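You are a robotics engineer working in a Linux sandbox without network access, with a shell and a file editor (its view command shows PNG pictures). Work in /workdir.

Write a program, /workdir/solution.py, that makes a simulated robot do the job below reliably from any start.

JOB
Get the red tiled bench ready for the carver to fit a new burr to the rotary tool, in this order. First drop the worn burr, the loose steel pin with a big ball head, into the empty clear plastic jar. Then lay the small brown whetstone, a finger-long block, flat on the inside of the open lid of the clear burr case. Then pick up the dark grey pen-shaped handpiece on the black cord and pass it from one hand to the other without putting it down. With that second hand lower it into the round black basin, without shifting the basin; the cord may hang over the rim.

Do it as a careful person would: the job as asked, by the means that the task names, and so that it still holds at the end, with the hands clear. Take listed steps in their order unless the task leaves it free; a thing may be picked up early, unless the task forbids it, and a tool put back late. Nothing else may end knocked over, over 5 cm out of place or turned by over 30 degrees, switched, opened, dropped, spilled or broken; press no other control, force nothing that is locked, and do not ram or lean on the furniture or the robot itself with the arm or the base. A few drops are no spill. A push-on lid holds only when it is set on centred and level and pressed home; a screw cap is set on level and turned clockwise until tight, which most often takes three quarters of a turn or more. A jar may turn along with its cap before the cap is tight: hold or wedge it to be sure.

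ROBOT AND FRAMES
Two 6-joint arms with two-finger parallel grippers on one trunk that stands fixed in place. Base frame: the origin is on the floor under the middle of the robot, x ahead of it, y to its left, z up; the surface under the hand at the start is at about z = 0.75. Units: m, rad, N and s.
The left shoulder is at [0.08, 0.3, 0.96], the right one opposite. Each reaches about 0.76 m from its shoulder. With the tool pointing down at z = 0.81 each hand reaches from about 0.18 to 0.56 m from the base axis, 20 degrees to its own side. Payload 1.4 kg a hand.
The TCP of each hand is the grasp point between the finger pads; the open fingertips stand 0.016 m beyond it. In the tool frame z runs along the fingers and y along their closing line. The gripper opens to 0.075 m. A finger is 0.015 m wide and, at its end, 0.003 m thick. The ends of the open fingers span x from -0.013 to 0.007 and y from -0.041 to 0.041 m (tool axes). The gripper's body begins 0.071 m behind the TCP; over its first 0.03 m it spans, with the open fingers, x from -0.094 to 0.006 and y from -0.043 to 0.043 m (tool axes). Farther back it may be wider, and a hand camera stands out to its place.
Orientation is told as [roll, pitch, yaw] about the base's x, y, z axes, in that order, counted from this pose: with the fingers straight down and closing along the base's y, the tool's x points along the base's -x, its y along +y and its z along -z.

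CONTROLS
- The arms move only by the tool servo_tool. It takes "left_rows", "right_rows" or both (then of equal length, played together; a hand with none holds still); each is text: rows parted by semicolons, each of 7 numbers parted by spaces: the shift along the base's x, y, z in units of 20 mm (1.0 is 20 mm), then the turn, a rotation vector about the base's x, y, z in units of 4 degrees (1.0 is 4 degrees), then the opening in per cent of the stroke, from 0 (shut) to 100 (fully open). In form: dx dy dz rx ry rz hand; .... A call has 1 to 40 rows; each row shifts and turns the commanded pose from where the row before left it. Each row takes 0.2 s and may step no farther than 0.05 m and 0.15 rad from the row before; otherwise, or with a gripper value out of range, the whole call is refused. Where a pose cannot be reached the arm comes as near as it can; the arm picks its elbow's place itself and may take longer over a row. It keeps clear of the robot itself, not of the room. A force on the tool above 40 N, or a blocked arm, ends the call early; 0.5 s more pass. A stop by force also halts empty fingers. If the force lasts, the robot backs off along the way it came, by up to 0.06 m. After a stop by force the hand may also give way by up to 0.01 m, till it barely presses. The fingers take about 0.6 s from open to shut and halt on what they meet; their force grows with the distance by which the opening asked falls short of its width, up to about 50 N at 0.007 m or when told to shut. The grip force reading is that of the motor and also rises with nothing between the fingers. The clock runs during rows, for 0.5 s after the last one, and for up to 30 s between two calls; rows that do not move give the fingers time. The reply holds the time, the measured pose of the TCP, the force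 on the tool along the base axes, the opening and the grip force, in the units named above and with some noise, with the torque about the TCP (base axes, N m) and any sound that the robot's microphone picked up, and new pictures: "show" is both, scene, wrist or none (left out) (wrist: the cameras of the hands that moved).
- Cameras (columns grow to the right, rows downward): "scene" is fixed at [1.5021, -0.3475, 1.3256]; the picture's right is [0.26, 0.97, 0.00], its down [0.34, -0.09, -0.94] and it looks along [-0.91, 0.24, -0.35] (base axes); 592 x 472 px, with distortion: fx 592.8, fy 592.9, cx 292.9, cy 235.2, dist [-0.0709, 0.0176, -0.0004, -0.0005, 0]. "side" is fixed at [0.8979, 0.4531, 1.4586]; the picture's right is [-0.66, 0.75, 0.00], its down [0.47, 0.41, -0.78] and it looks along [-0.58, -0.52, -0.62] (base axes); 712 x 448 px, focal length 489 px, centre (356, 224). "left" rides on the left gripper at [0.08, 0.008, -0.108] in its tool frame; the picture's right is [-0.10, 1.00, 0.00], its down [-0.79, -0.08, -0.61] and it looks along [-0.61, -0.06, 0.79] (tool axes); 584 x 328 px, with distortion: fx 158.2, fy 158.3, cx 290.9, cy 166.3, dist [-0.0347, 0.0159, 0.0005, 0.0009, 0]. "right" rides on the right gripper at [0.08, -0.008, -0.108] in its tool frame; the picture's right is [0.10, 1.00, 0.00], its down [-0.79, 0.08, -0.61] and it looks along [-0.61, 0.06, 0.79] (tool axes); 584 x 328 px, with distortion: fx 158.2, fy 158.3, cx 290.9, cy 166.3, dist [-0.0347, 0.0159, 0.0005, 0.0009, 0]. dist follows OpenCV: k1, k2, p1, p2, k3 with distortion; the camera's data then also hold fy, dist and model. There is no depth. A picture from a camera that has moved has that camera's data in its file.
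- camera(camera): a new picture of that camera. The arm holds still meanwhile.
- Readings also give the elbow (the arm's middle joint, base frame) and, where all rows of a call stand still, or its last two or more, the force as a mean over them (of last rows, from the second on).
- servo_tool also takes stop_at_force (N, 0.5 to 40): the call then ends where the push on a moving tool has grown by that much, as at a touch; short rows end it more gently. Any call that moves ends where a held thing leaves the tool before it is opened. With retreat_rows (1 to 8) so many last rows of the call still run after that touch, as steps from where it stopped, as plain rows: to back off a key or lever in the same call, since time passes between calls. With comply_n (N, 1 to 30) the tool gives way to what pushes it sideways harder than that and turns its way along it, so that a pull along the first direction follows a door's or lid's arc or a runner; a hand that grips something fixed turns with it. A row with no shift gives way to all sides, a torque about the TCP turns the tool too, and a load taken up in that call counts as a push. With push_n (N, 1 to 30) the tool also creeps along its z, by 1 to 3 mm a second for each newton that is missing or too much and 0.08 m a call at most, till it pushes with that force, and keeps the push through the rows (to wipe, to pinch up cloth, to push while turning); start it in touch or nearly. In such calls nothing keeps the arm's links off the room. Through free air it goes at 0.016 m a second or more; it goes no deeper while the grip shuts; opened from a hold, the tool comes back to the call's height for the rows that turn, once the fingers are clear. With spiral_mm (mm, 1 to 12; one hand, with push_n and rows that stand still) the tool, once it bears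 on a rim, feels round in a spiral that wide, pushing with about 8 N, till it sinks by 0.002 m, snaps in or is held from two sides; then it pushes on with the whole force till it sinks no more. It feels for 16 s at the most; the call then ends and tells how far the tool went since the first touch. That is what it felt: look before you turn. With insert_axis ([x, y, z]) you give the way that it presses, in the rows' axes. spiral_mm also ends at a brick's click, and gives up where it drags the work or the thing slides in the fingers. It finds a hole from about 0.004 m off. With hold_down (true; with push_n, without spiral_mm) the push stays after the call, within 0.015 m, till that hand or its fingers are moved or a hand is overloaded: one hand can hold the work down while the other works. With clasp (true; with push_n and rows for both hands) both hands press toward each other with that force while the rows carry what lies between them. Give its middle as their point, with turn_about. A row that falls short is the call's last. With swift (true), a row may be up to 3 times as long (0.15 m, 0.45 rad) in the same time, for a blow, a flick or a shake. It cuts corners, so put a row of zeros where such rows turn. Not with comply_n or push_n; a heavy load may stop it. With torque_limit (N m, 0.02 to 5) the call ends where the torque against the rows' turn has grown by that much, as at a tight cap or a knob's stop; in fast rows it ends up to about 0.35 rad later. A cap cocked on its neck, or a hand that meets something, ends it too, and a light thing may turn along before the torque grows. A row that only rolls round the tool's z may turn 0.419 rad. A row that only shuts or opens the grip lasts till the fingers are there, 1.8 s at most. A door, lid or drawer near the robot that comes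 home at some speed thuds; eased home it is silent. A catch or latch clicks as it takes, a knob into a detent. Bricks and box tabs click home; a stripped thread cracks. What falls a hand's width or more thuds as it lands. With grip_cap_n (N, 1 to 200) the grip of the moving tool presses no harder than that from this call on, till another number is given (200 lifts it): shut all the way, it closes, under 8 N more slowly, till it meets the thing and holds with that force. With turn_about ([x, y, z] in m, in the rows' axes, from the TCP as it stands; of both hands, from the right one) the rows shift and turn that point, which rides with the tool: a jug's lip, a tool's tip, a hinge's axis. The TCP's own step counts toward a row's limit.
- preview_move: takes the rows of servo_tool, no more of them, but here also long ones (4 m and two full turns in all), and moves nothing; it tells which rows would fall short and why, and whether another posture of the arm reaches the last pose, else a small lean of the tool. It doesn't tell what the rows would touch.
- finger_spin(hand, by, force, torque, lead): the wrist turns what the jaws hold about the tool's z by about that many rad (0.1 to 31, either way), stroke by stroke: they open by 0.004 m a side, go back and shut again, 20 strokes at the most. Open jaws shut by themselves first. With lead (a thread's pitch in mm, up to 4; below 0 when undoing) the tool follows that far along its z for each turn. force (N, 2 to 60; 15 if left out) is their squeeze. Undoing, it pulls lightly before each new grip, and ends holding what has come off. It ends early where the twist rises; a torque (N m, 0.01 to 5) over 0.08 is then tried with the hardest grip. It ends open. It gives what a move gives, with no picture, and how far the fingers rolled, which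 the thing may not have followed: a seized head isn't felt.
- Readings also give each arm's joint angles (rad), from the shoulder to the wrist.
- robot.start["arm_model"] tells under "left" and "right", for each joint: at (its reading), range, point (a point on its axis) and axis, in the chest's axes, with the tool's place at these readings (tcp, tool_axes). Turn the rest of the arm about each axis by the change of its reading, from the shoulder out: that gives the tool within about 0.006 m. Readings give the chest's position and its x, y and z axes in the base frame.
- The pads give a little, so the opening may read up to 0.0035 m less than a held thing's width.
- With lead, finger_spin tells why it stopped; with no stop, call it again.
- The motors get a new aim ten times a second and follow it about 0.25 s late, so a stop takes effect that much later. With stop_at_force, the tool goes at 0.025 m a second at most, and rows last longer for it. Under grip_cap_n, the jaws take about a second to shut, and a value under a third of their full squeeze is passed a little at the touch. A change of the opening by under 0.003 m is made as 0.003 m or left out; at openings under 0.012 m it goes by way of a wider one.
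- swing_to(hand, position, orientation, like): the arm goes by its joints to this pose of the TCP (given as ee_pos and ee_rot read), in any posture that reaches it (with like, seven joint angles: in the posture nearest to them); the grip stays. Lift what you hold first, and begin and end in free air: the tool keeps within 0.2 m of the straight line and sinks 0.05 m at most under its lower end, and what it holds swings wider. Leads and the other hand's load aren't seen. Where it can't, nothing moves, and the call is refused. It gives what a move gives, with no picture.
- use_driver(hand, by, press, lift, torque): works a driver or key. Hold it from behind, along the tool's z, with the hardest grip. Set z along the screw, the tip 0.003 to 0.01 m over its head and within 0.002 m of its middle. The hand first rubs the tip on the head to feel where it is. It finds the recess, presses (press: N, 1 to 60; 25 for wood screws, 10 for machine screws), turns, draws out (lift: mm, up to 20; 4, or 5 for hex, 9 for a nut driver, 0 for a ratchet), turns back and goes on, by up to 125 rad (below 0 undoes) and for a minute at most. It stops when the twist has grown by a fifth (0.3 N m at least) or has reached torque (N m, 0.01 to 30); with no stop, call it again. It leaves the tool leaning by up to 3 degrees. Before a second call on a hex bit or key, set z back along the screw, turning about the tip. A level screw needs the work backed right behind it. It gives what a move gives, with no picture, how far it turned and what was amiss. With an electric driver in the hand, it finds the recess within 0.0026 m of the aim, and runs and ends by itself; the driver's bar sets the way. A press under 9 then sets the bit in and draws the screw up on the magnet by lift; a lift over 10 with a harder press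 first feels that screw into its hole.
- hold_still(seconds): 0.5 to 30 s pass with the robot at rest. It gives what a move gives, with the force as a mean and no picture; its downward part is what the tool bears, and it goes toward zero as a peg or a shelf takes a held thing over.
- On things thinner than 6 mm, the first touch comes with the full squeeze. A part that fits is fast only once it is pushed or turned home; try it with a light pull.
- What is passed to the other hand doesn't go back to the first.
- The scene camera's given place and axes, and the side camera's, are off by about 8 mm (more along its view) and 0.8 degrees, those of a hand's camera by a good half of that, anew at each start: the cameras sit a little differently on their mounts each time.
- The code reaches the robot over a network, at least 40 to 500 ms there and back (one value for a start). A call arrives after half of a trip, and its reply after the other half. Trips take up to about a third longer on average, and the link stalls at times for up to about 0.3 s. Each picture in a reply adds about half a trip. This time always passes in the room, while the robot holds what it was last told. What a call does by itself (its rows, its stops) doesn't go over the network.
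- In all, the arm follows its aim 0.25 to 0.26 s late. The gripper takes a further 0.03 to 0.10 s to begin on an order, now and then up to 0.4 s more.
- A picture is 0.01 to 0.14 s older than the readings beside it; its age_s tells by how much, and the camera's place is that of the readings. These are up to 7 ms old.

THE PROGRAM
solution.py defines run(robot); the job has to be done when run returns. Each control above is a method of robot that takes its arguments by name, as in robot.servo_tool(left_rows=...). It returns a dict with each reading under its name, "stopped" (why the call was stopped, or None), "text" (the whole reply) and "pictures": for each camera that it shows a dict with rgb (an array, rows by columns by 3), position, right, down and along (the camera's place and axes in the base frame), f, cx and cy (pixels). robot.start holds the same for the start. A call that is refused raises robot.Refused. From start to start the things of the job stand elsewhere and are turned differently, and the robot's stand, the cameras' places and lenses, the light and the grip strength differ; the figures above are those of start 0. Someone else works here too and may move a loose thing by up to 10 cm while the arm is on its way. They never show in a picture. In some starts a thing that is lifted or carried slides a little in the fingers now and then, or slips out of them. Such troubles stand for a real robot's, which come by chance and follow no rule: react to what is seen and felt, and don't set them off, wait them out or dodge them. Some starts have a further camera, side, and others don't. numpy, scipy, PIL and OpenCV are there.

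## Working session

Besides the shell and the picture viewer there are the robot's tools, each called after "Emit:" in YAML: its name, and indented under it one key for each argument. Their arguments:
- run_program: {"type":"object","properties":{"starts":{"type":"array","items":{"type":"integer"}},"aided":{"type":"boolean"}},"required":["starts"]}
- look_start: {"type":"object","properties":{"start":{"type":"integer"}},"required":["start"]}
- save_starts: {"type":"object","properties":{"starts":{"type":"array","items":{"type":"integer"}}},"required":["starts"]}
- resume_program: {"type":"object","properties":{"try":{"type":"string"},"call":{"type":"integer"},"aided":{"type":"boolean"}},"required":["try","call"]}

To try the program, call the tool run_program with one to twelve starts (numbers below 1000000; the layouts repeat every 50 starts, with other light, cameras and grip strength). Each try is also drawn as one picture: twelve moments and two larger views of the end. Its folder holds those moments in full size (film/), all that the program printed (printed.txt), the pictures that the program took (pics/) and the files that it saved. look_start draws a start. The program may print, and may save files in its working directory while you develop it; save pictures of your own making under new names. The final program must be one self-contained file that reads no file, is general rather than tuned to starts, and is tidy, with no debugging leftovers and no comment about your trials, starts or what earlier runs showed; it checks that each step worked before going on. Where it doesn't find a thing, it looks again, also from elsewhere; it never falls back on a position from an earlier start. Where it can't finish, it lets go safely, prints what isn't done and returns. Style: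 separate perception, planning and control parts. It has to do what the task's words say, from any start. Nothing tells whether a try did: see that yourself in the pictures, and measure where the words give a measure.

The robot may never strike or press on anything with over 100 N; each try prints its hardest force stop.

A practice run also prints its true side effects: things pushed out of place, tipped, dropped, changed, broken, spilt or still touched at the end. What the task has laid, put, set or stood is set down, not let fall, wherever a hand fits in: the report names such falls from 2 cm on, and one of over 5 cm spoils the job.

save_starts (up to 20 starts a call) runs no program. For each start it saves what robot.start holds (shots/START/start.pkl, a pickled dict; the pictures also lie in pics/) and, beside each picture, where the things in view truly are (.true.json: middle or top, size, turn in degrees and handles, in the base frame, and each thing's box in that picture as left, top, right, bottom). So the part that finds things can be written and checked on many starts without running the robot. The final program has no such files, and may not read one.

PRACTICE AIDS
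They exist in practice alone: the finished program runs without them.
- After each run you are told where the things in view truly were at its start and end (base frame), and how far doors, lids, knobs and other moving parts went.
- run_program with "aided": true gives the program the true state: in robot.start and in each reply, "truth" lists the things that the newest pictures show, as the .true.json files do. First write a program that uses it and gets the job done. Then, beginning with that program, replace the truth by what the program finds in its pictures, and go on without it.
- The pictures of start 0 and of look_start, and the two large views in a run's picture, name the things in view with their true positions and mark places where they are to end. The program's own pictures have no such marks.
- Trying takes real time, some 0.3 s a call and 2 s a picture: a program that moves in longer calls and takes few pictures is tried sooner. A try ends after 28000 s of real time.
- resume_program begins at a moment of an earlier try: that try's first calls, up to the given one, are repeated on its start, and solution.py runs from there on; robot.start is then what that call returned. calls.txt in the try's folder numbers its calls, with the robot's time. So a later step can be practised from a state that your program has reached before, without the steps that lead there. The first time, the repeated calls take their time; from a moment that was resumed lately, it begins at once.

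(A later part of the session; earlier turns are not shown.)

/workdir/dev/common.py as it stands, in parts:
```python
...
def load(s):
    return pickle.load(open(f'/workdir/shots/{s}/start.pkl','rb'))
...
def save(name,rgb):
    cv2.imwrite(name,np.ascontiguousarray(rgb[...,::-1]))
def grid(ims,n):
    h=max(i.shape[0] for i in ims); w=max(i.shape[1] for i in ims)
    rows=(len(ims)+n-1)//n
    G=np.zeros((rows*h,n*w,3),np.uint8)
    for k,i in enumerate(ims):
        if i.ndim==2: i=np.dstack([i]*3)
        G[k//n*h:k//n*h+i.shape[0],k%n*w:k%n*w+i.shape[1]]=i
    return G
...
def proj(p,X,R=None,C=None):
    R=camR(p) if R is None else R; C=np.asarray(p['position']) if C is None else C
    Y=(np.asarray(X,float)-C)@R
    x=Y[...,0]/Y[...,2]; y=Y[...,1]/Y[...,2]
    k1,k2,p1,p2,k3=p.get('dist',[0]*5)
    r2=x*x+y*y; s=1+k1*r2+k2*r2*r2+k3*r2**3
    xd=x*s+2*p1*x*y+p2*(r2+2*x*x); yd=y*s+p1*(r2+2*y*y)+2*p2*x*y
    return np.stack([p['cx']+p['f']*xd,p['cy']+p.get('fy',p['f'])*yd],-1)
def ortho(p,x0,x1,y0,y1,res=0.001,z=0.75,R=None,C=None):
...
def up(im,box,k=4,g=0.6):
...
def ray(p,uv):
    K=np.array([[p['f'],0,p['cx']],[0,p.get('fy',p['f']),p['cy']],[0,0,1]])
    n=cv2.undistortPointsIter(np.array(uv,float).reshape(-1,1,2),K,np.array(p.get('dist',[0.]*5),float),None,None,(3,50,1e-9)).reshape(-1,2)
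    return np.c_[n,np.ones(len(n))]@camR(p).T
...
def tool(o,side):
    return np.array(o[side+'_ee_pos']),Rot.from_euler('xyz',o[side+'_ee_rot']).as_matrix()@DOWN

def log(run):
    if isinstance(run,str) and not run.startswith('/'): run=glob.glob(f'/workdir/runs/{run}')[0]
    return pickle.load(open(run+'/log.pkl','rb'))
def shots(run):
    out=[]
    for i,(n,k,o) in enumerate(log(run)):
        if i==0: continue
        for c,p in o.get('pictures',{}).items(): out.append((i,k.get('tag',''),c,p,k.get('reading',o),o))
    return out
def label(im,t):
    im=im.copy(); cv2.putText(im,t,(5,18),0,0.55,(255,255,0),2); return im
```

View /tmp/g1.png

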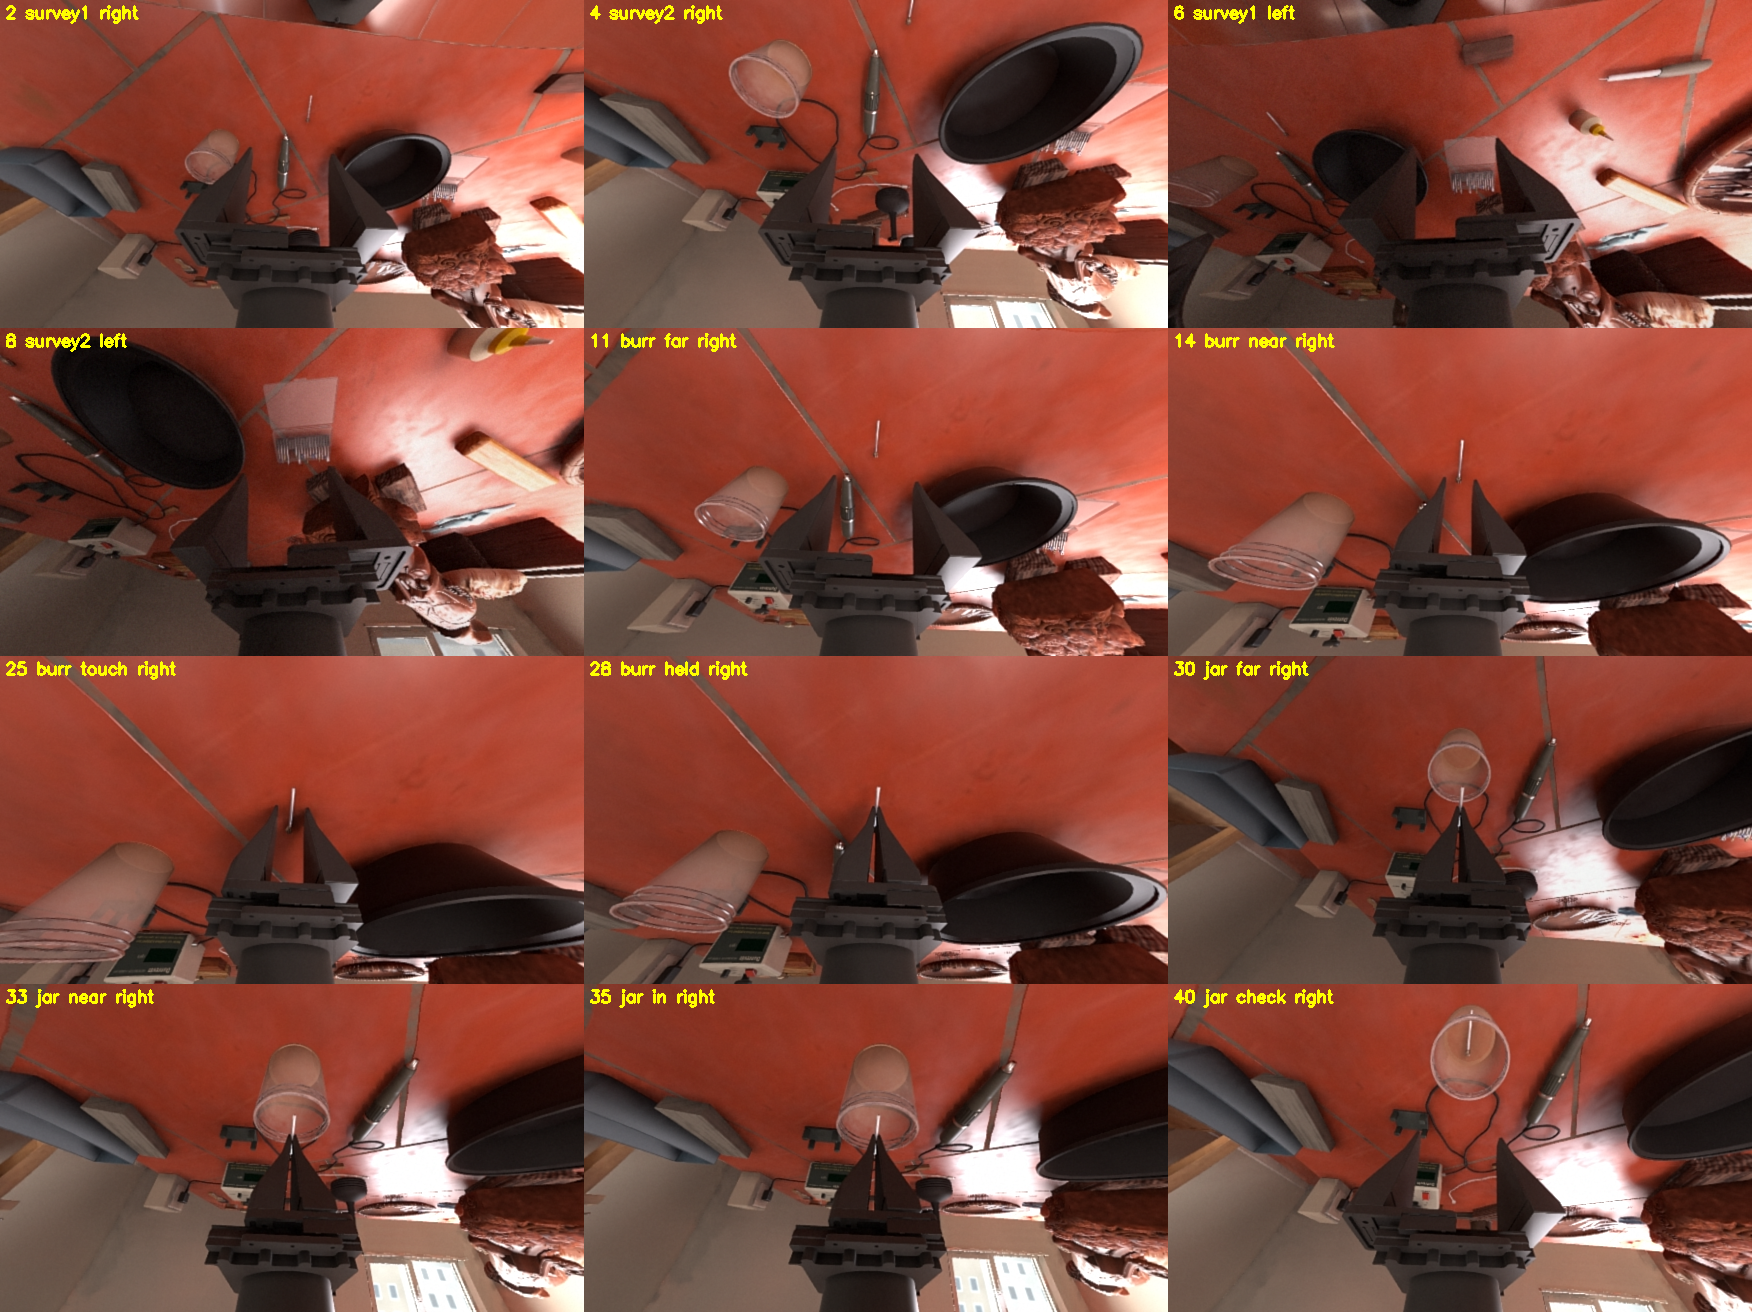

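View /tmp/g2.png

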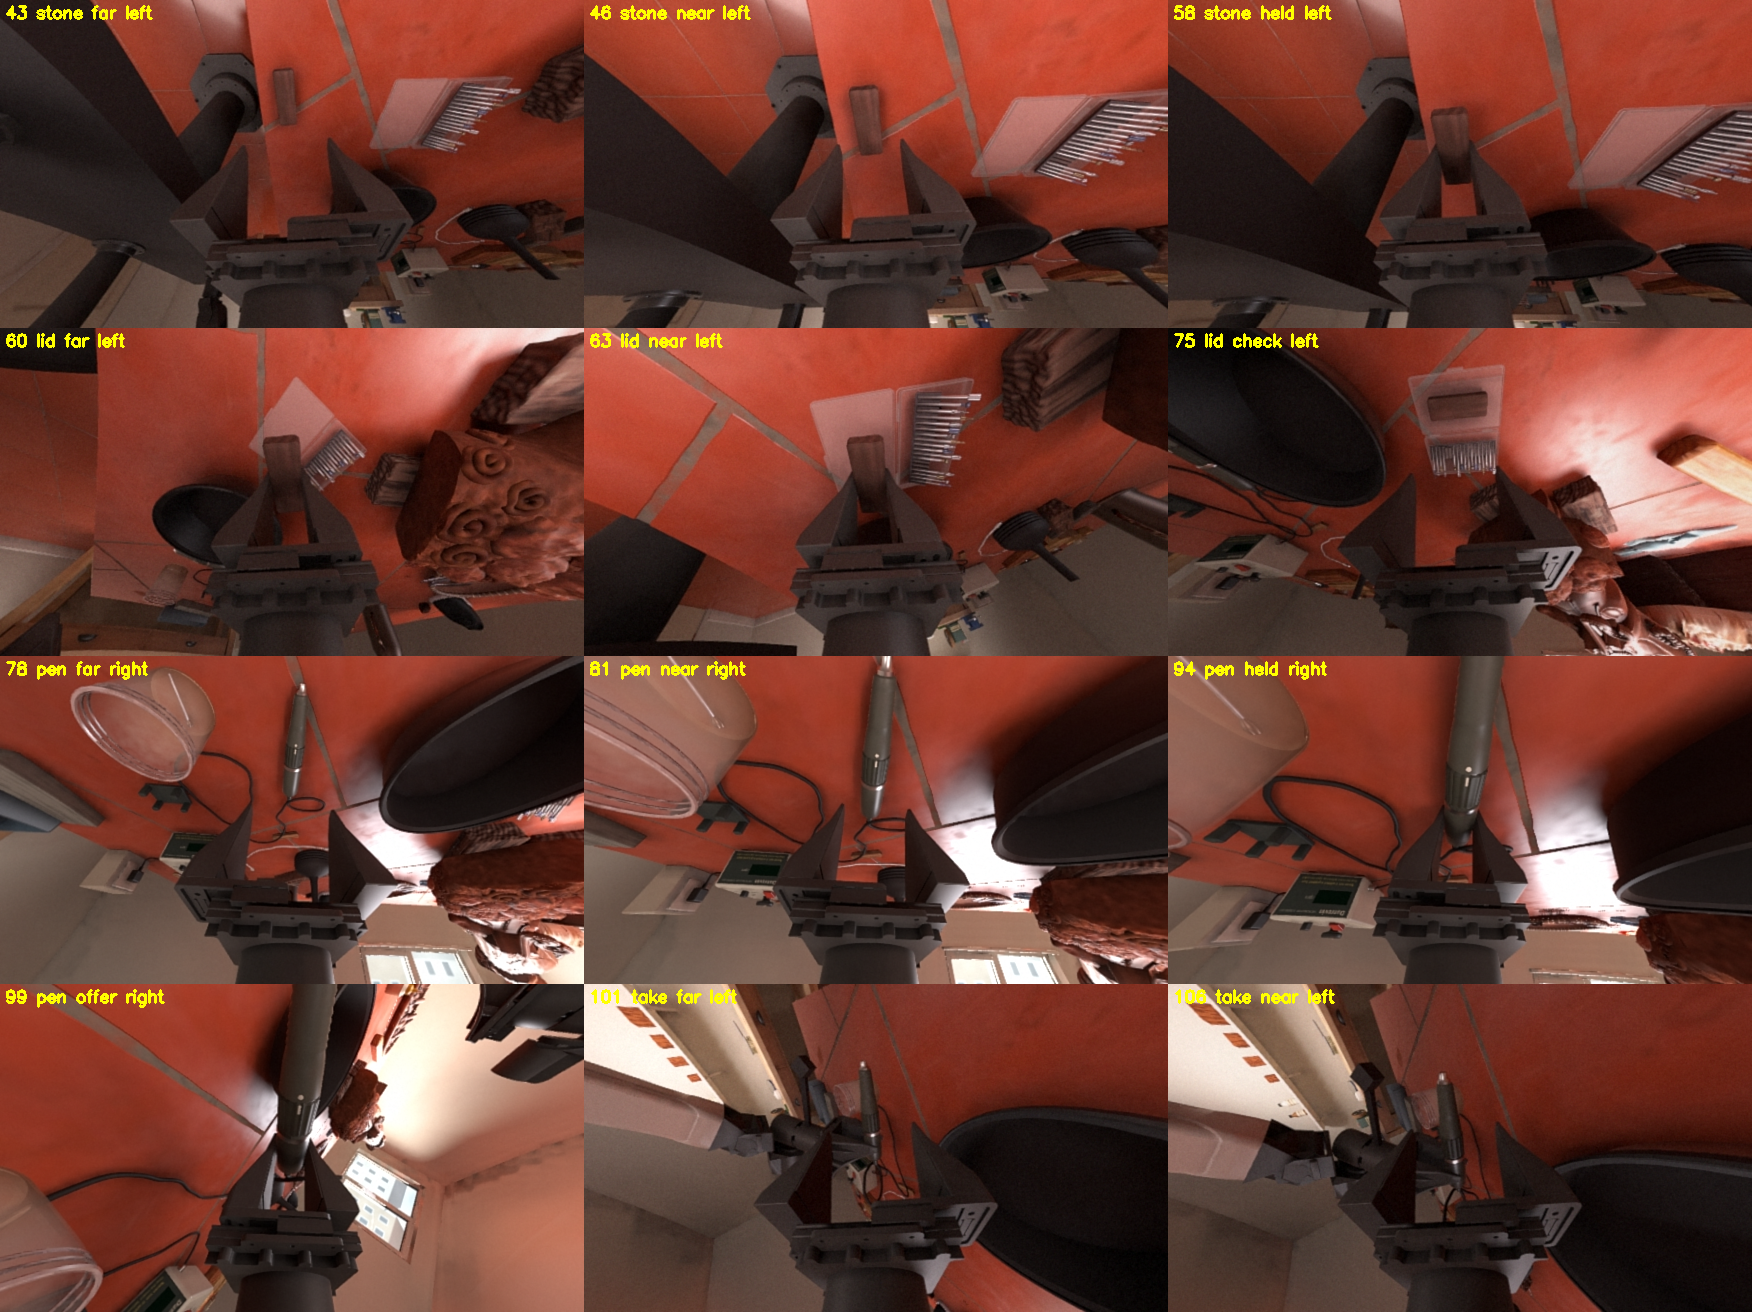

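```bash
cd /workdir && cat > /tmp/a.py <<'E'
import sys; sys.path.insert(0,'/workdir/dev')
from common import *
ims=[]
for s in range(0,36,3):
    o=load(s)
    for c in('right','left'):
        p=o['pictures'][c]
        ims.append(label(up(p['rgb'],(205,125,375,215),k=2,g=0.7),f'{s} {c[0]} {p["f"]:.0f} {p["cx"]:.0f} {p["cy"]:.0f}'))
save('/tmp/g1.png',grid(ims,4))
for s in range(0,36,6):
    o=load(s)
    for c in('right','left'):
        p=o['pictures'][c]; t,A=tool(o,c)
        print(s,c,((np.array(p['position'])-t)@A).round(4),(np.array(p['along'])@A).round(3),o[c+'_opening'],p['rgb'].shape, t)
print(o['pictures']['left'].keys())
E
python /tmp/a.py
```

```text
0 right [ 0.0799 -0.0084 -0.1077] [-0.609  0.06   0.791] 0.075 (328, 584, 3) [ 0.2343 -0.1387  1.0343]
0 left [ 0.0799  0.0077 -0.1069] [-0.608 -0.059  0.791] 0.075 (328, 584, 3) [0.3059 0.3024 1.0333]
6 right [ 0.0796 -0.0078 -0.1078] [-0.609  0.059  0.791] 0.0749 (328, 584, 3) [ 0.2525 -0.4679  1.033 ]
6 left [ 0.0798  0.0077 -0.1071] [-0.608 -0.06   0.791] 0.0749 (328, 584, 3) [0.244  0.1225 1.033 ]
12 right [ 0.0795 -0.0075 -0.1079] [-0.608  0.062  0.792] 0.075 (328, 584, 3) [ 0.3965 -0.2996  0.8847]
12 left [ 0.0796  0.008  -0.1068] [-0.609 -0.058  0.791] 0.075 (328, 584, 3) [0.2433 0.122  1.0339]
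18 right [ 0.0799 -0.0071 -0.1078] [-0.61   0.061  0.79 ] 0.075 (328, 584, 3) [ 0.2606 -0.4641  1.0317]
18 left [ 0.0798  0.0082 -0.1067] [-0.609 -0.06   0.791] 0.075 (328, 584, 3) [0.3065 0.2996 1.0326]
24 right [ 0.0802 -0.0073 -0.1078] [-0.61  0.06  0.79] 0.0749 (328, 584, 3) [ 0.2467 -0.4727  1.033 ]
24 left [ 0.08    0.0079 -0.1065] [-0.61 -0.06  0.79] 0.0749 (328, 584, 3) [0.3057 0.3026 1.0331]
30 right [ 0.0797 -0.0079 -0.1081] [-0.61   0.059  0.79 ] 0.0751 (328, 584, 3) [ 0.3967 -0.3028  0.8843]
30 left [ 0.0796  0.0078 -0.1066] [-0.609 -0.06   0.791] 0.0751 (328, 584, 3) [0.2399 0.1283 1.0342]
dict_keys(['position', 'right', 'down', 'along', 'f', 'cx', 'cy', 'fy', 'dist', 'model', 'age_s', 'rgb'])
```

View /tmp/g1.png

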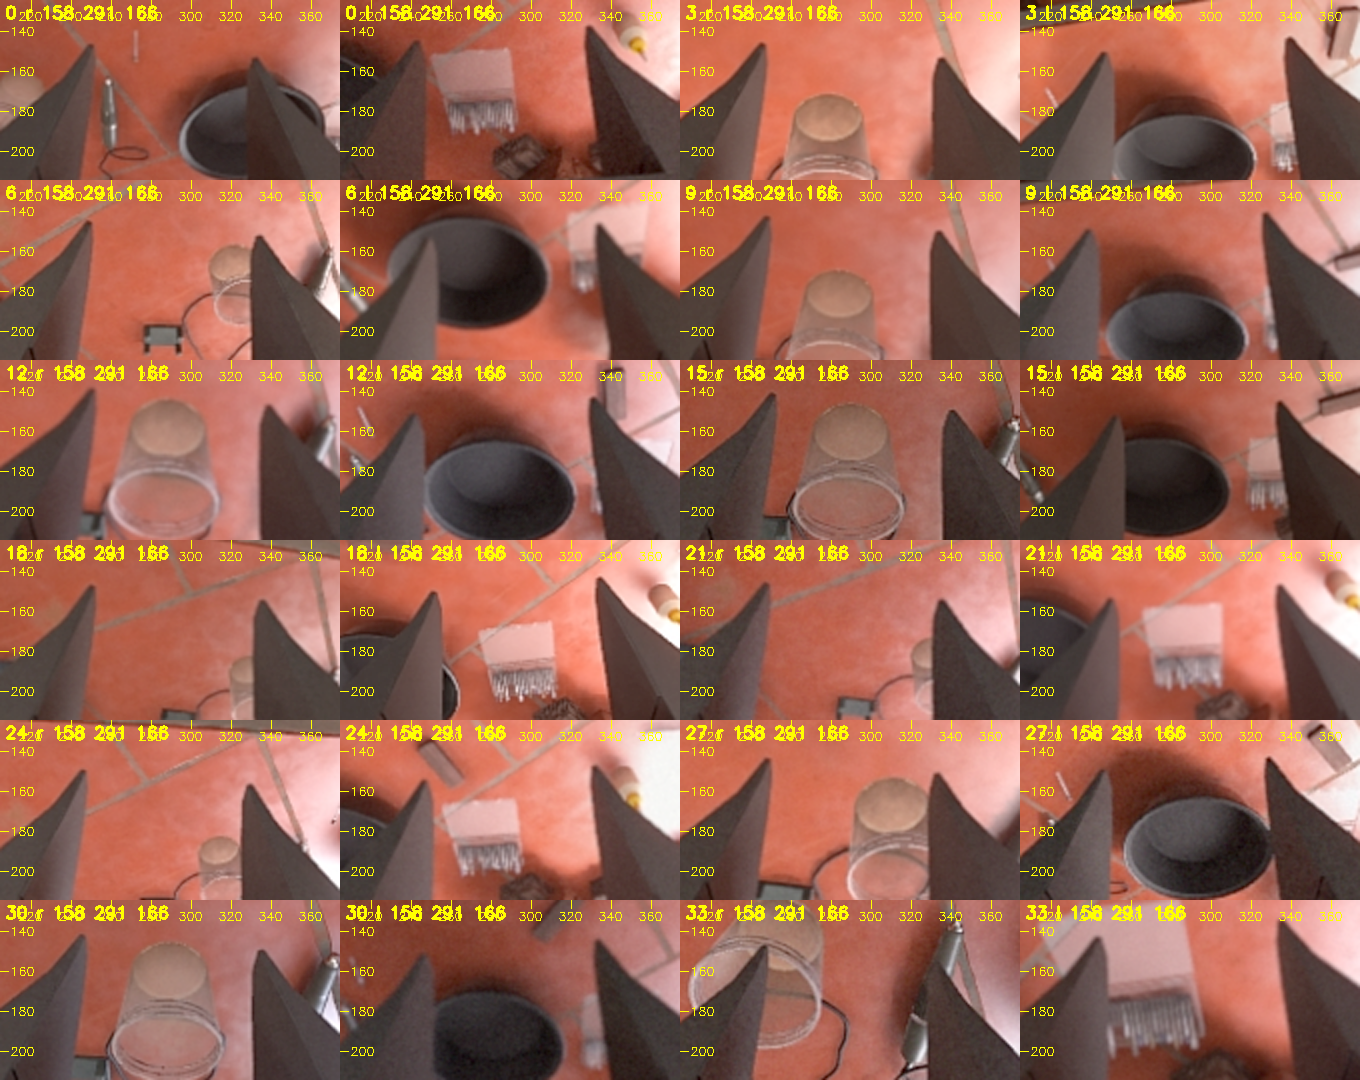

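```bash
cd /workdir && cat > /tmp/a.py <<'E'
import sys; sys.path.insert(0,'/workdir/dev')
from common import *
from scipy.ndimage import map_coordinates
from scipy.optimize import minimize
# 2D wedge detection of tips, then mean silhouettes
def tips(p,c):
    R=cv2.GaussianBlur(p['rgb'][...,0].astype(np.float32),(0,0),0.7); R=np.log(R+10)
    out=[]
    for s,nom in zip((-1,1),{'right':[(248,145),(334,152)],'left':[(249,150),(334,143)]}[c]):
        roll=0.1 if c=='right' else -0.1
        K=np.zeros((61,61),np.float32); yy,xx=np.mgrid[-30:31,-30:31]
        u=(xx*np.cos(roll)+yy*np.sin(roll))*s; v=-xx*np.sin(roll)+yy*np.cos(roll)
        d=np.minimum(np.minimum(u+1.2,(v*0.75-u+1.2)*0.8),v)  # inside>0
        K=-np.clip(d,-1,1)*np.exp(-d*d/8)*(v<18); K[K>0]/=K[K>0].sum(); K[K<0]/=-K[K<0].sum()
        S=cv2.filter2D(R,-1,K.astype(np.float32))
        w=S[nom[1]-14:nom[1]+15,nom[0]-14:nom[0]+15]; w=cv2.resize(w,None,fx=5,fy=5,interpolation=cv2.INTER_CUBIC)
        i,j=np.unravel_index(w.argmax(),w.shape); out.append((nom[0]-14+(j-2)/5,nom[1]-14+(i-2)/5,w.max()))
    return np.array(out)
ims=[]
for c in('right','left'):
    T=np.array([tips(load(s)['pictures'][c],c) for s in range(36)])
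    ok=T[:,:,2].min(1)>0.3
    print(c,ok.sum(),T[ok].mean(0).round(2),T[ok].std(0).round(2), 'sep',np.linalg.norm(T[ok,0,:2]-T[ok,1,:2],axis=1).std())
    m=T[ok].mean(0)[:,:2]; acc=[]
    for s in np.nonzero(ok)[0]:
        M,_=cv2.estimateAffinePartial2D(T[s,:,:2].astype(np.float32),m.astype(np.float32),method=cv2.LMEDS)
        acc.append(cv2.warpAffine(load(s)['pictures'][c]['rgb'],M,(584,328)))
    mean=np.mean(acc,0).astype(np.uint8); np.save(f'/tmp/mean_{c}.npy',mean)
    o=load(0); p=o['pictures'][c]; t,A=tool(o,c)
    r=ray(p,m)@A; C=(np.array(p['position'])-t)@A
    for k in(0,1):
        for y in (0.0375,0.039):
            lam=((-1 if k==0 else 1)*y-C[1])/r[k,1]; print('  tip',y,(C+lam*r[k]).round(4))
    im=up(mean,(160,125,430,328),k=3,g=0.7)
    depth=np.linspace(-0.07,0.016,30); knots=[-0.07,-0.062,-0.045,-0.02,0.0,0.016]
    fr=np.interp(depth,knots,[-0.098,-0.098,-0.062,-0.034,-0.016,-0.008]); th=np.interp(depth,knots,[0.026,0.026,0.021,0.014,0.008,0.003])
    for s in(-1,1):
        for P,col in((np.c_[0.007+0*depth,s*(0.0375+th),depth],(0,255,0)),(np.c_[0.007+0*depth,s*(0.0375+0*th),depth],(0,255,255)),(np.c_[fr,s*(0.0375+0*th),depth],(80,80,255))):
            for u,v in proj(p,P@A.T+t): cv2.circle(im,(int((u-160+.5)*3),int((v-125+.5)*3)),1,col,-1)
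    ims.append(im)
save('/tmp/g1.png',grid(ims,2))
E
python /tmp/a.py
```

```text
right 36 [[248.7  145.77   0.71]
 [333.01 151.89   0.77]] [[3.07 2.98 0.07]
 [4.41 4.36 0.16]] sep 3.9485681156043766
  tip 0.0375 [ 0.0085 -0.0375  0.0093]
  tip 0.039 [ 0.0048 -0.039   0.0153]
  tip 0.0375 [0.0063 0.0375 0.0145]
  tip 0.039 [0.0038 0.039  0.0185]
left 35 [[245.33 152.09   0.56]
 [332.76 144.26   1.04]] [[4.84 6.1  0.14]
 [3.2  3.83 0.09]] sep 6.022298670430694
  tip 0.0375 [ 0.0121 -0.0375  0.0058]
  tip 0.039 [ 0.0098 -0.039   0.0095]
  tip 0.0375 [0.0076 0.0375 0.014 ]
  tip 0.039 [0.0039 0.039  0.0201]
```

View /tmp/g1.png

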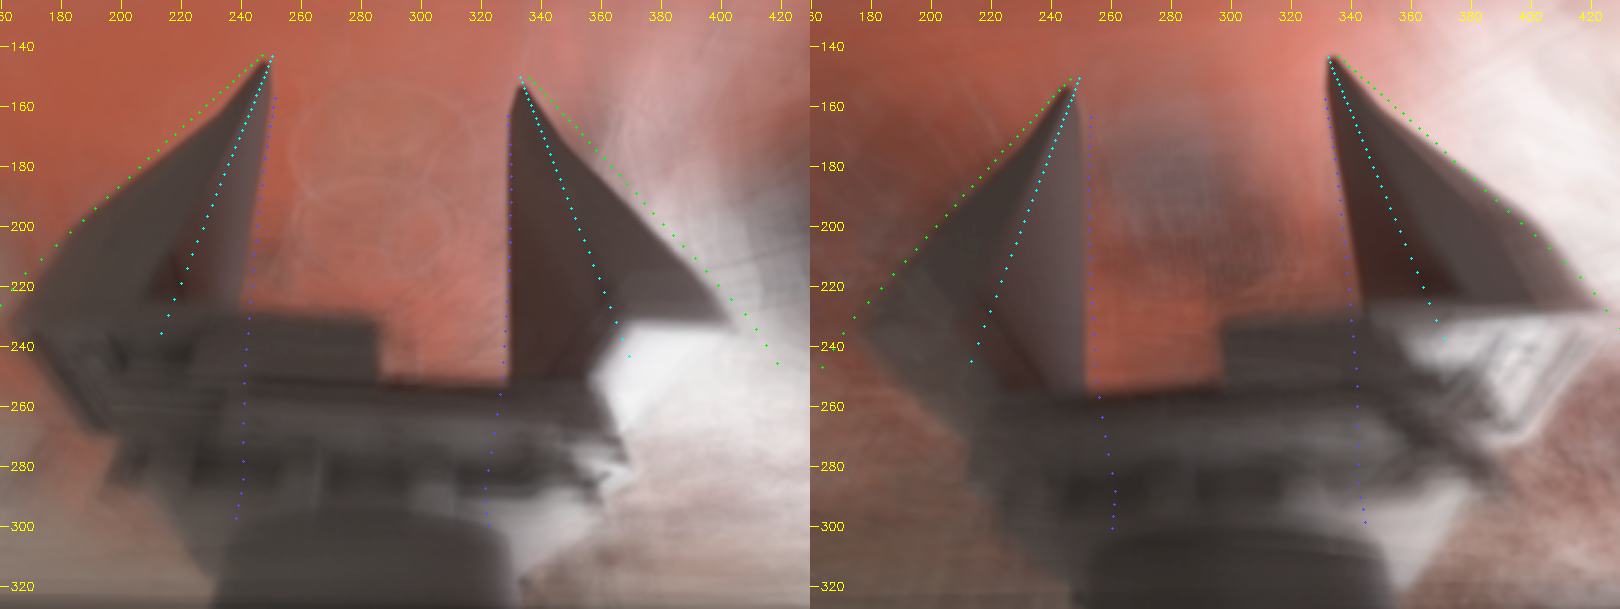

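```bash
cd /workdir && cat > /tmp/a.py <<'E'
import sys; sys.path.insert(0,'/workdir/dev')
from common import *
rows=[]
def T(run,name):
    for n,k,o in log(run):
        for t in o.get('truth',[]):
            if t['name']==name and 'centre' in t: return t['centre']
for s in (0,2,3,6,10,19,22,26):
    run=f'005_start{s}'; S=shots(run); ims=[]
    for name,tag,cam,z,h in (('round burr','survey1','right',0.752,0.06),('round burr','burr far','right',0.752,0.06),('small whetstone','survey1','left',0.757,0.075),('burr case lid','survey2','left',0.754,0.12),('plastic jar','survey2','right',0.75,0.12),('rotary handpiece','survey2','right',0.763,0.12)):
        p=[p for i,t,c,p,rd,o in S if t==tag and c==cam][0]; c=T(run,name)
        im=ortho(p,c[0]-h,c[0]+h,c[1]-h,c[1]+h,h/60,z)[:120,:120]
        f=im.astype(float); pale=np.log((f[...,1]+f[...,2])/2+10)-np.log(f[...,0]+10)
        ims+=[im,np.clip(255+pale*200,0,255).astype(np.uint8)]
    rows+=ims
save('/tmp/g1.png',grid(rows,12))
E
python /tmp/a.py
```

```text
(no output)
```

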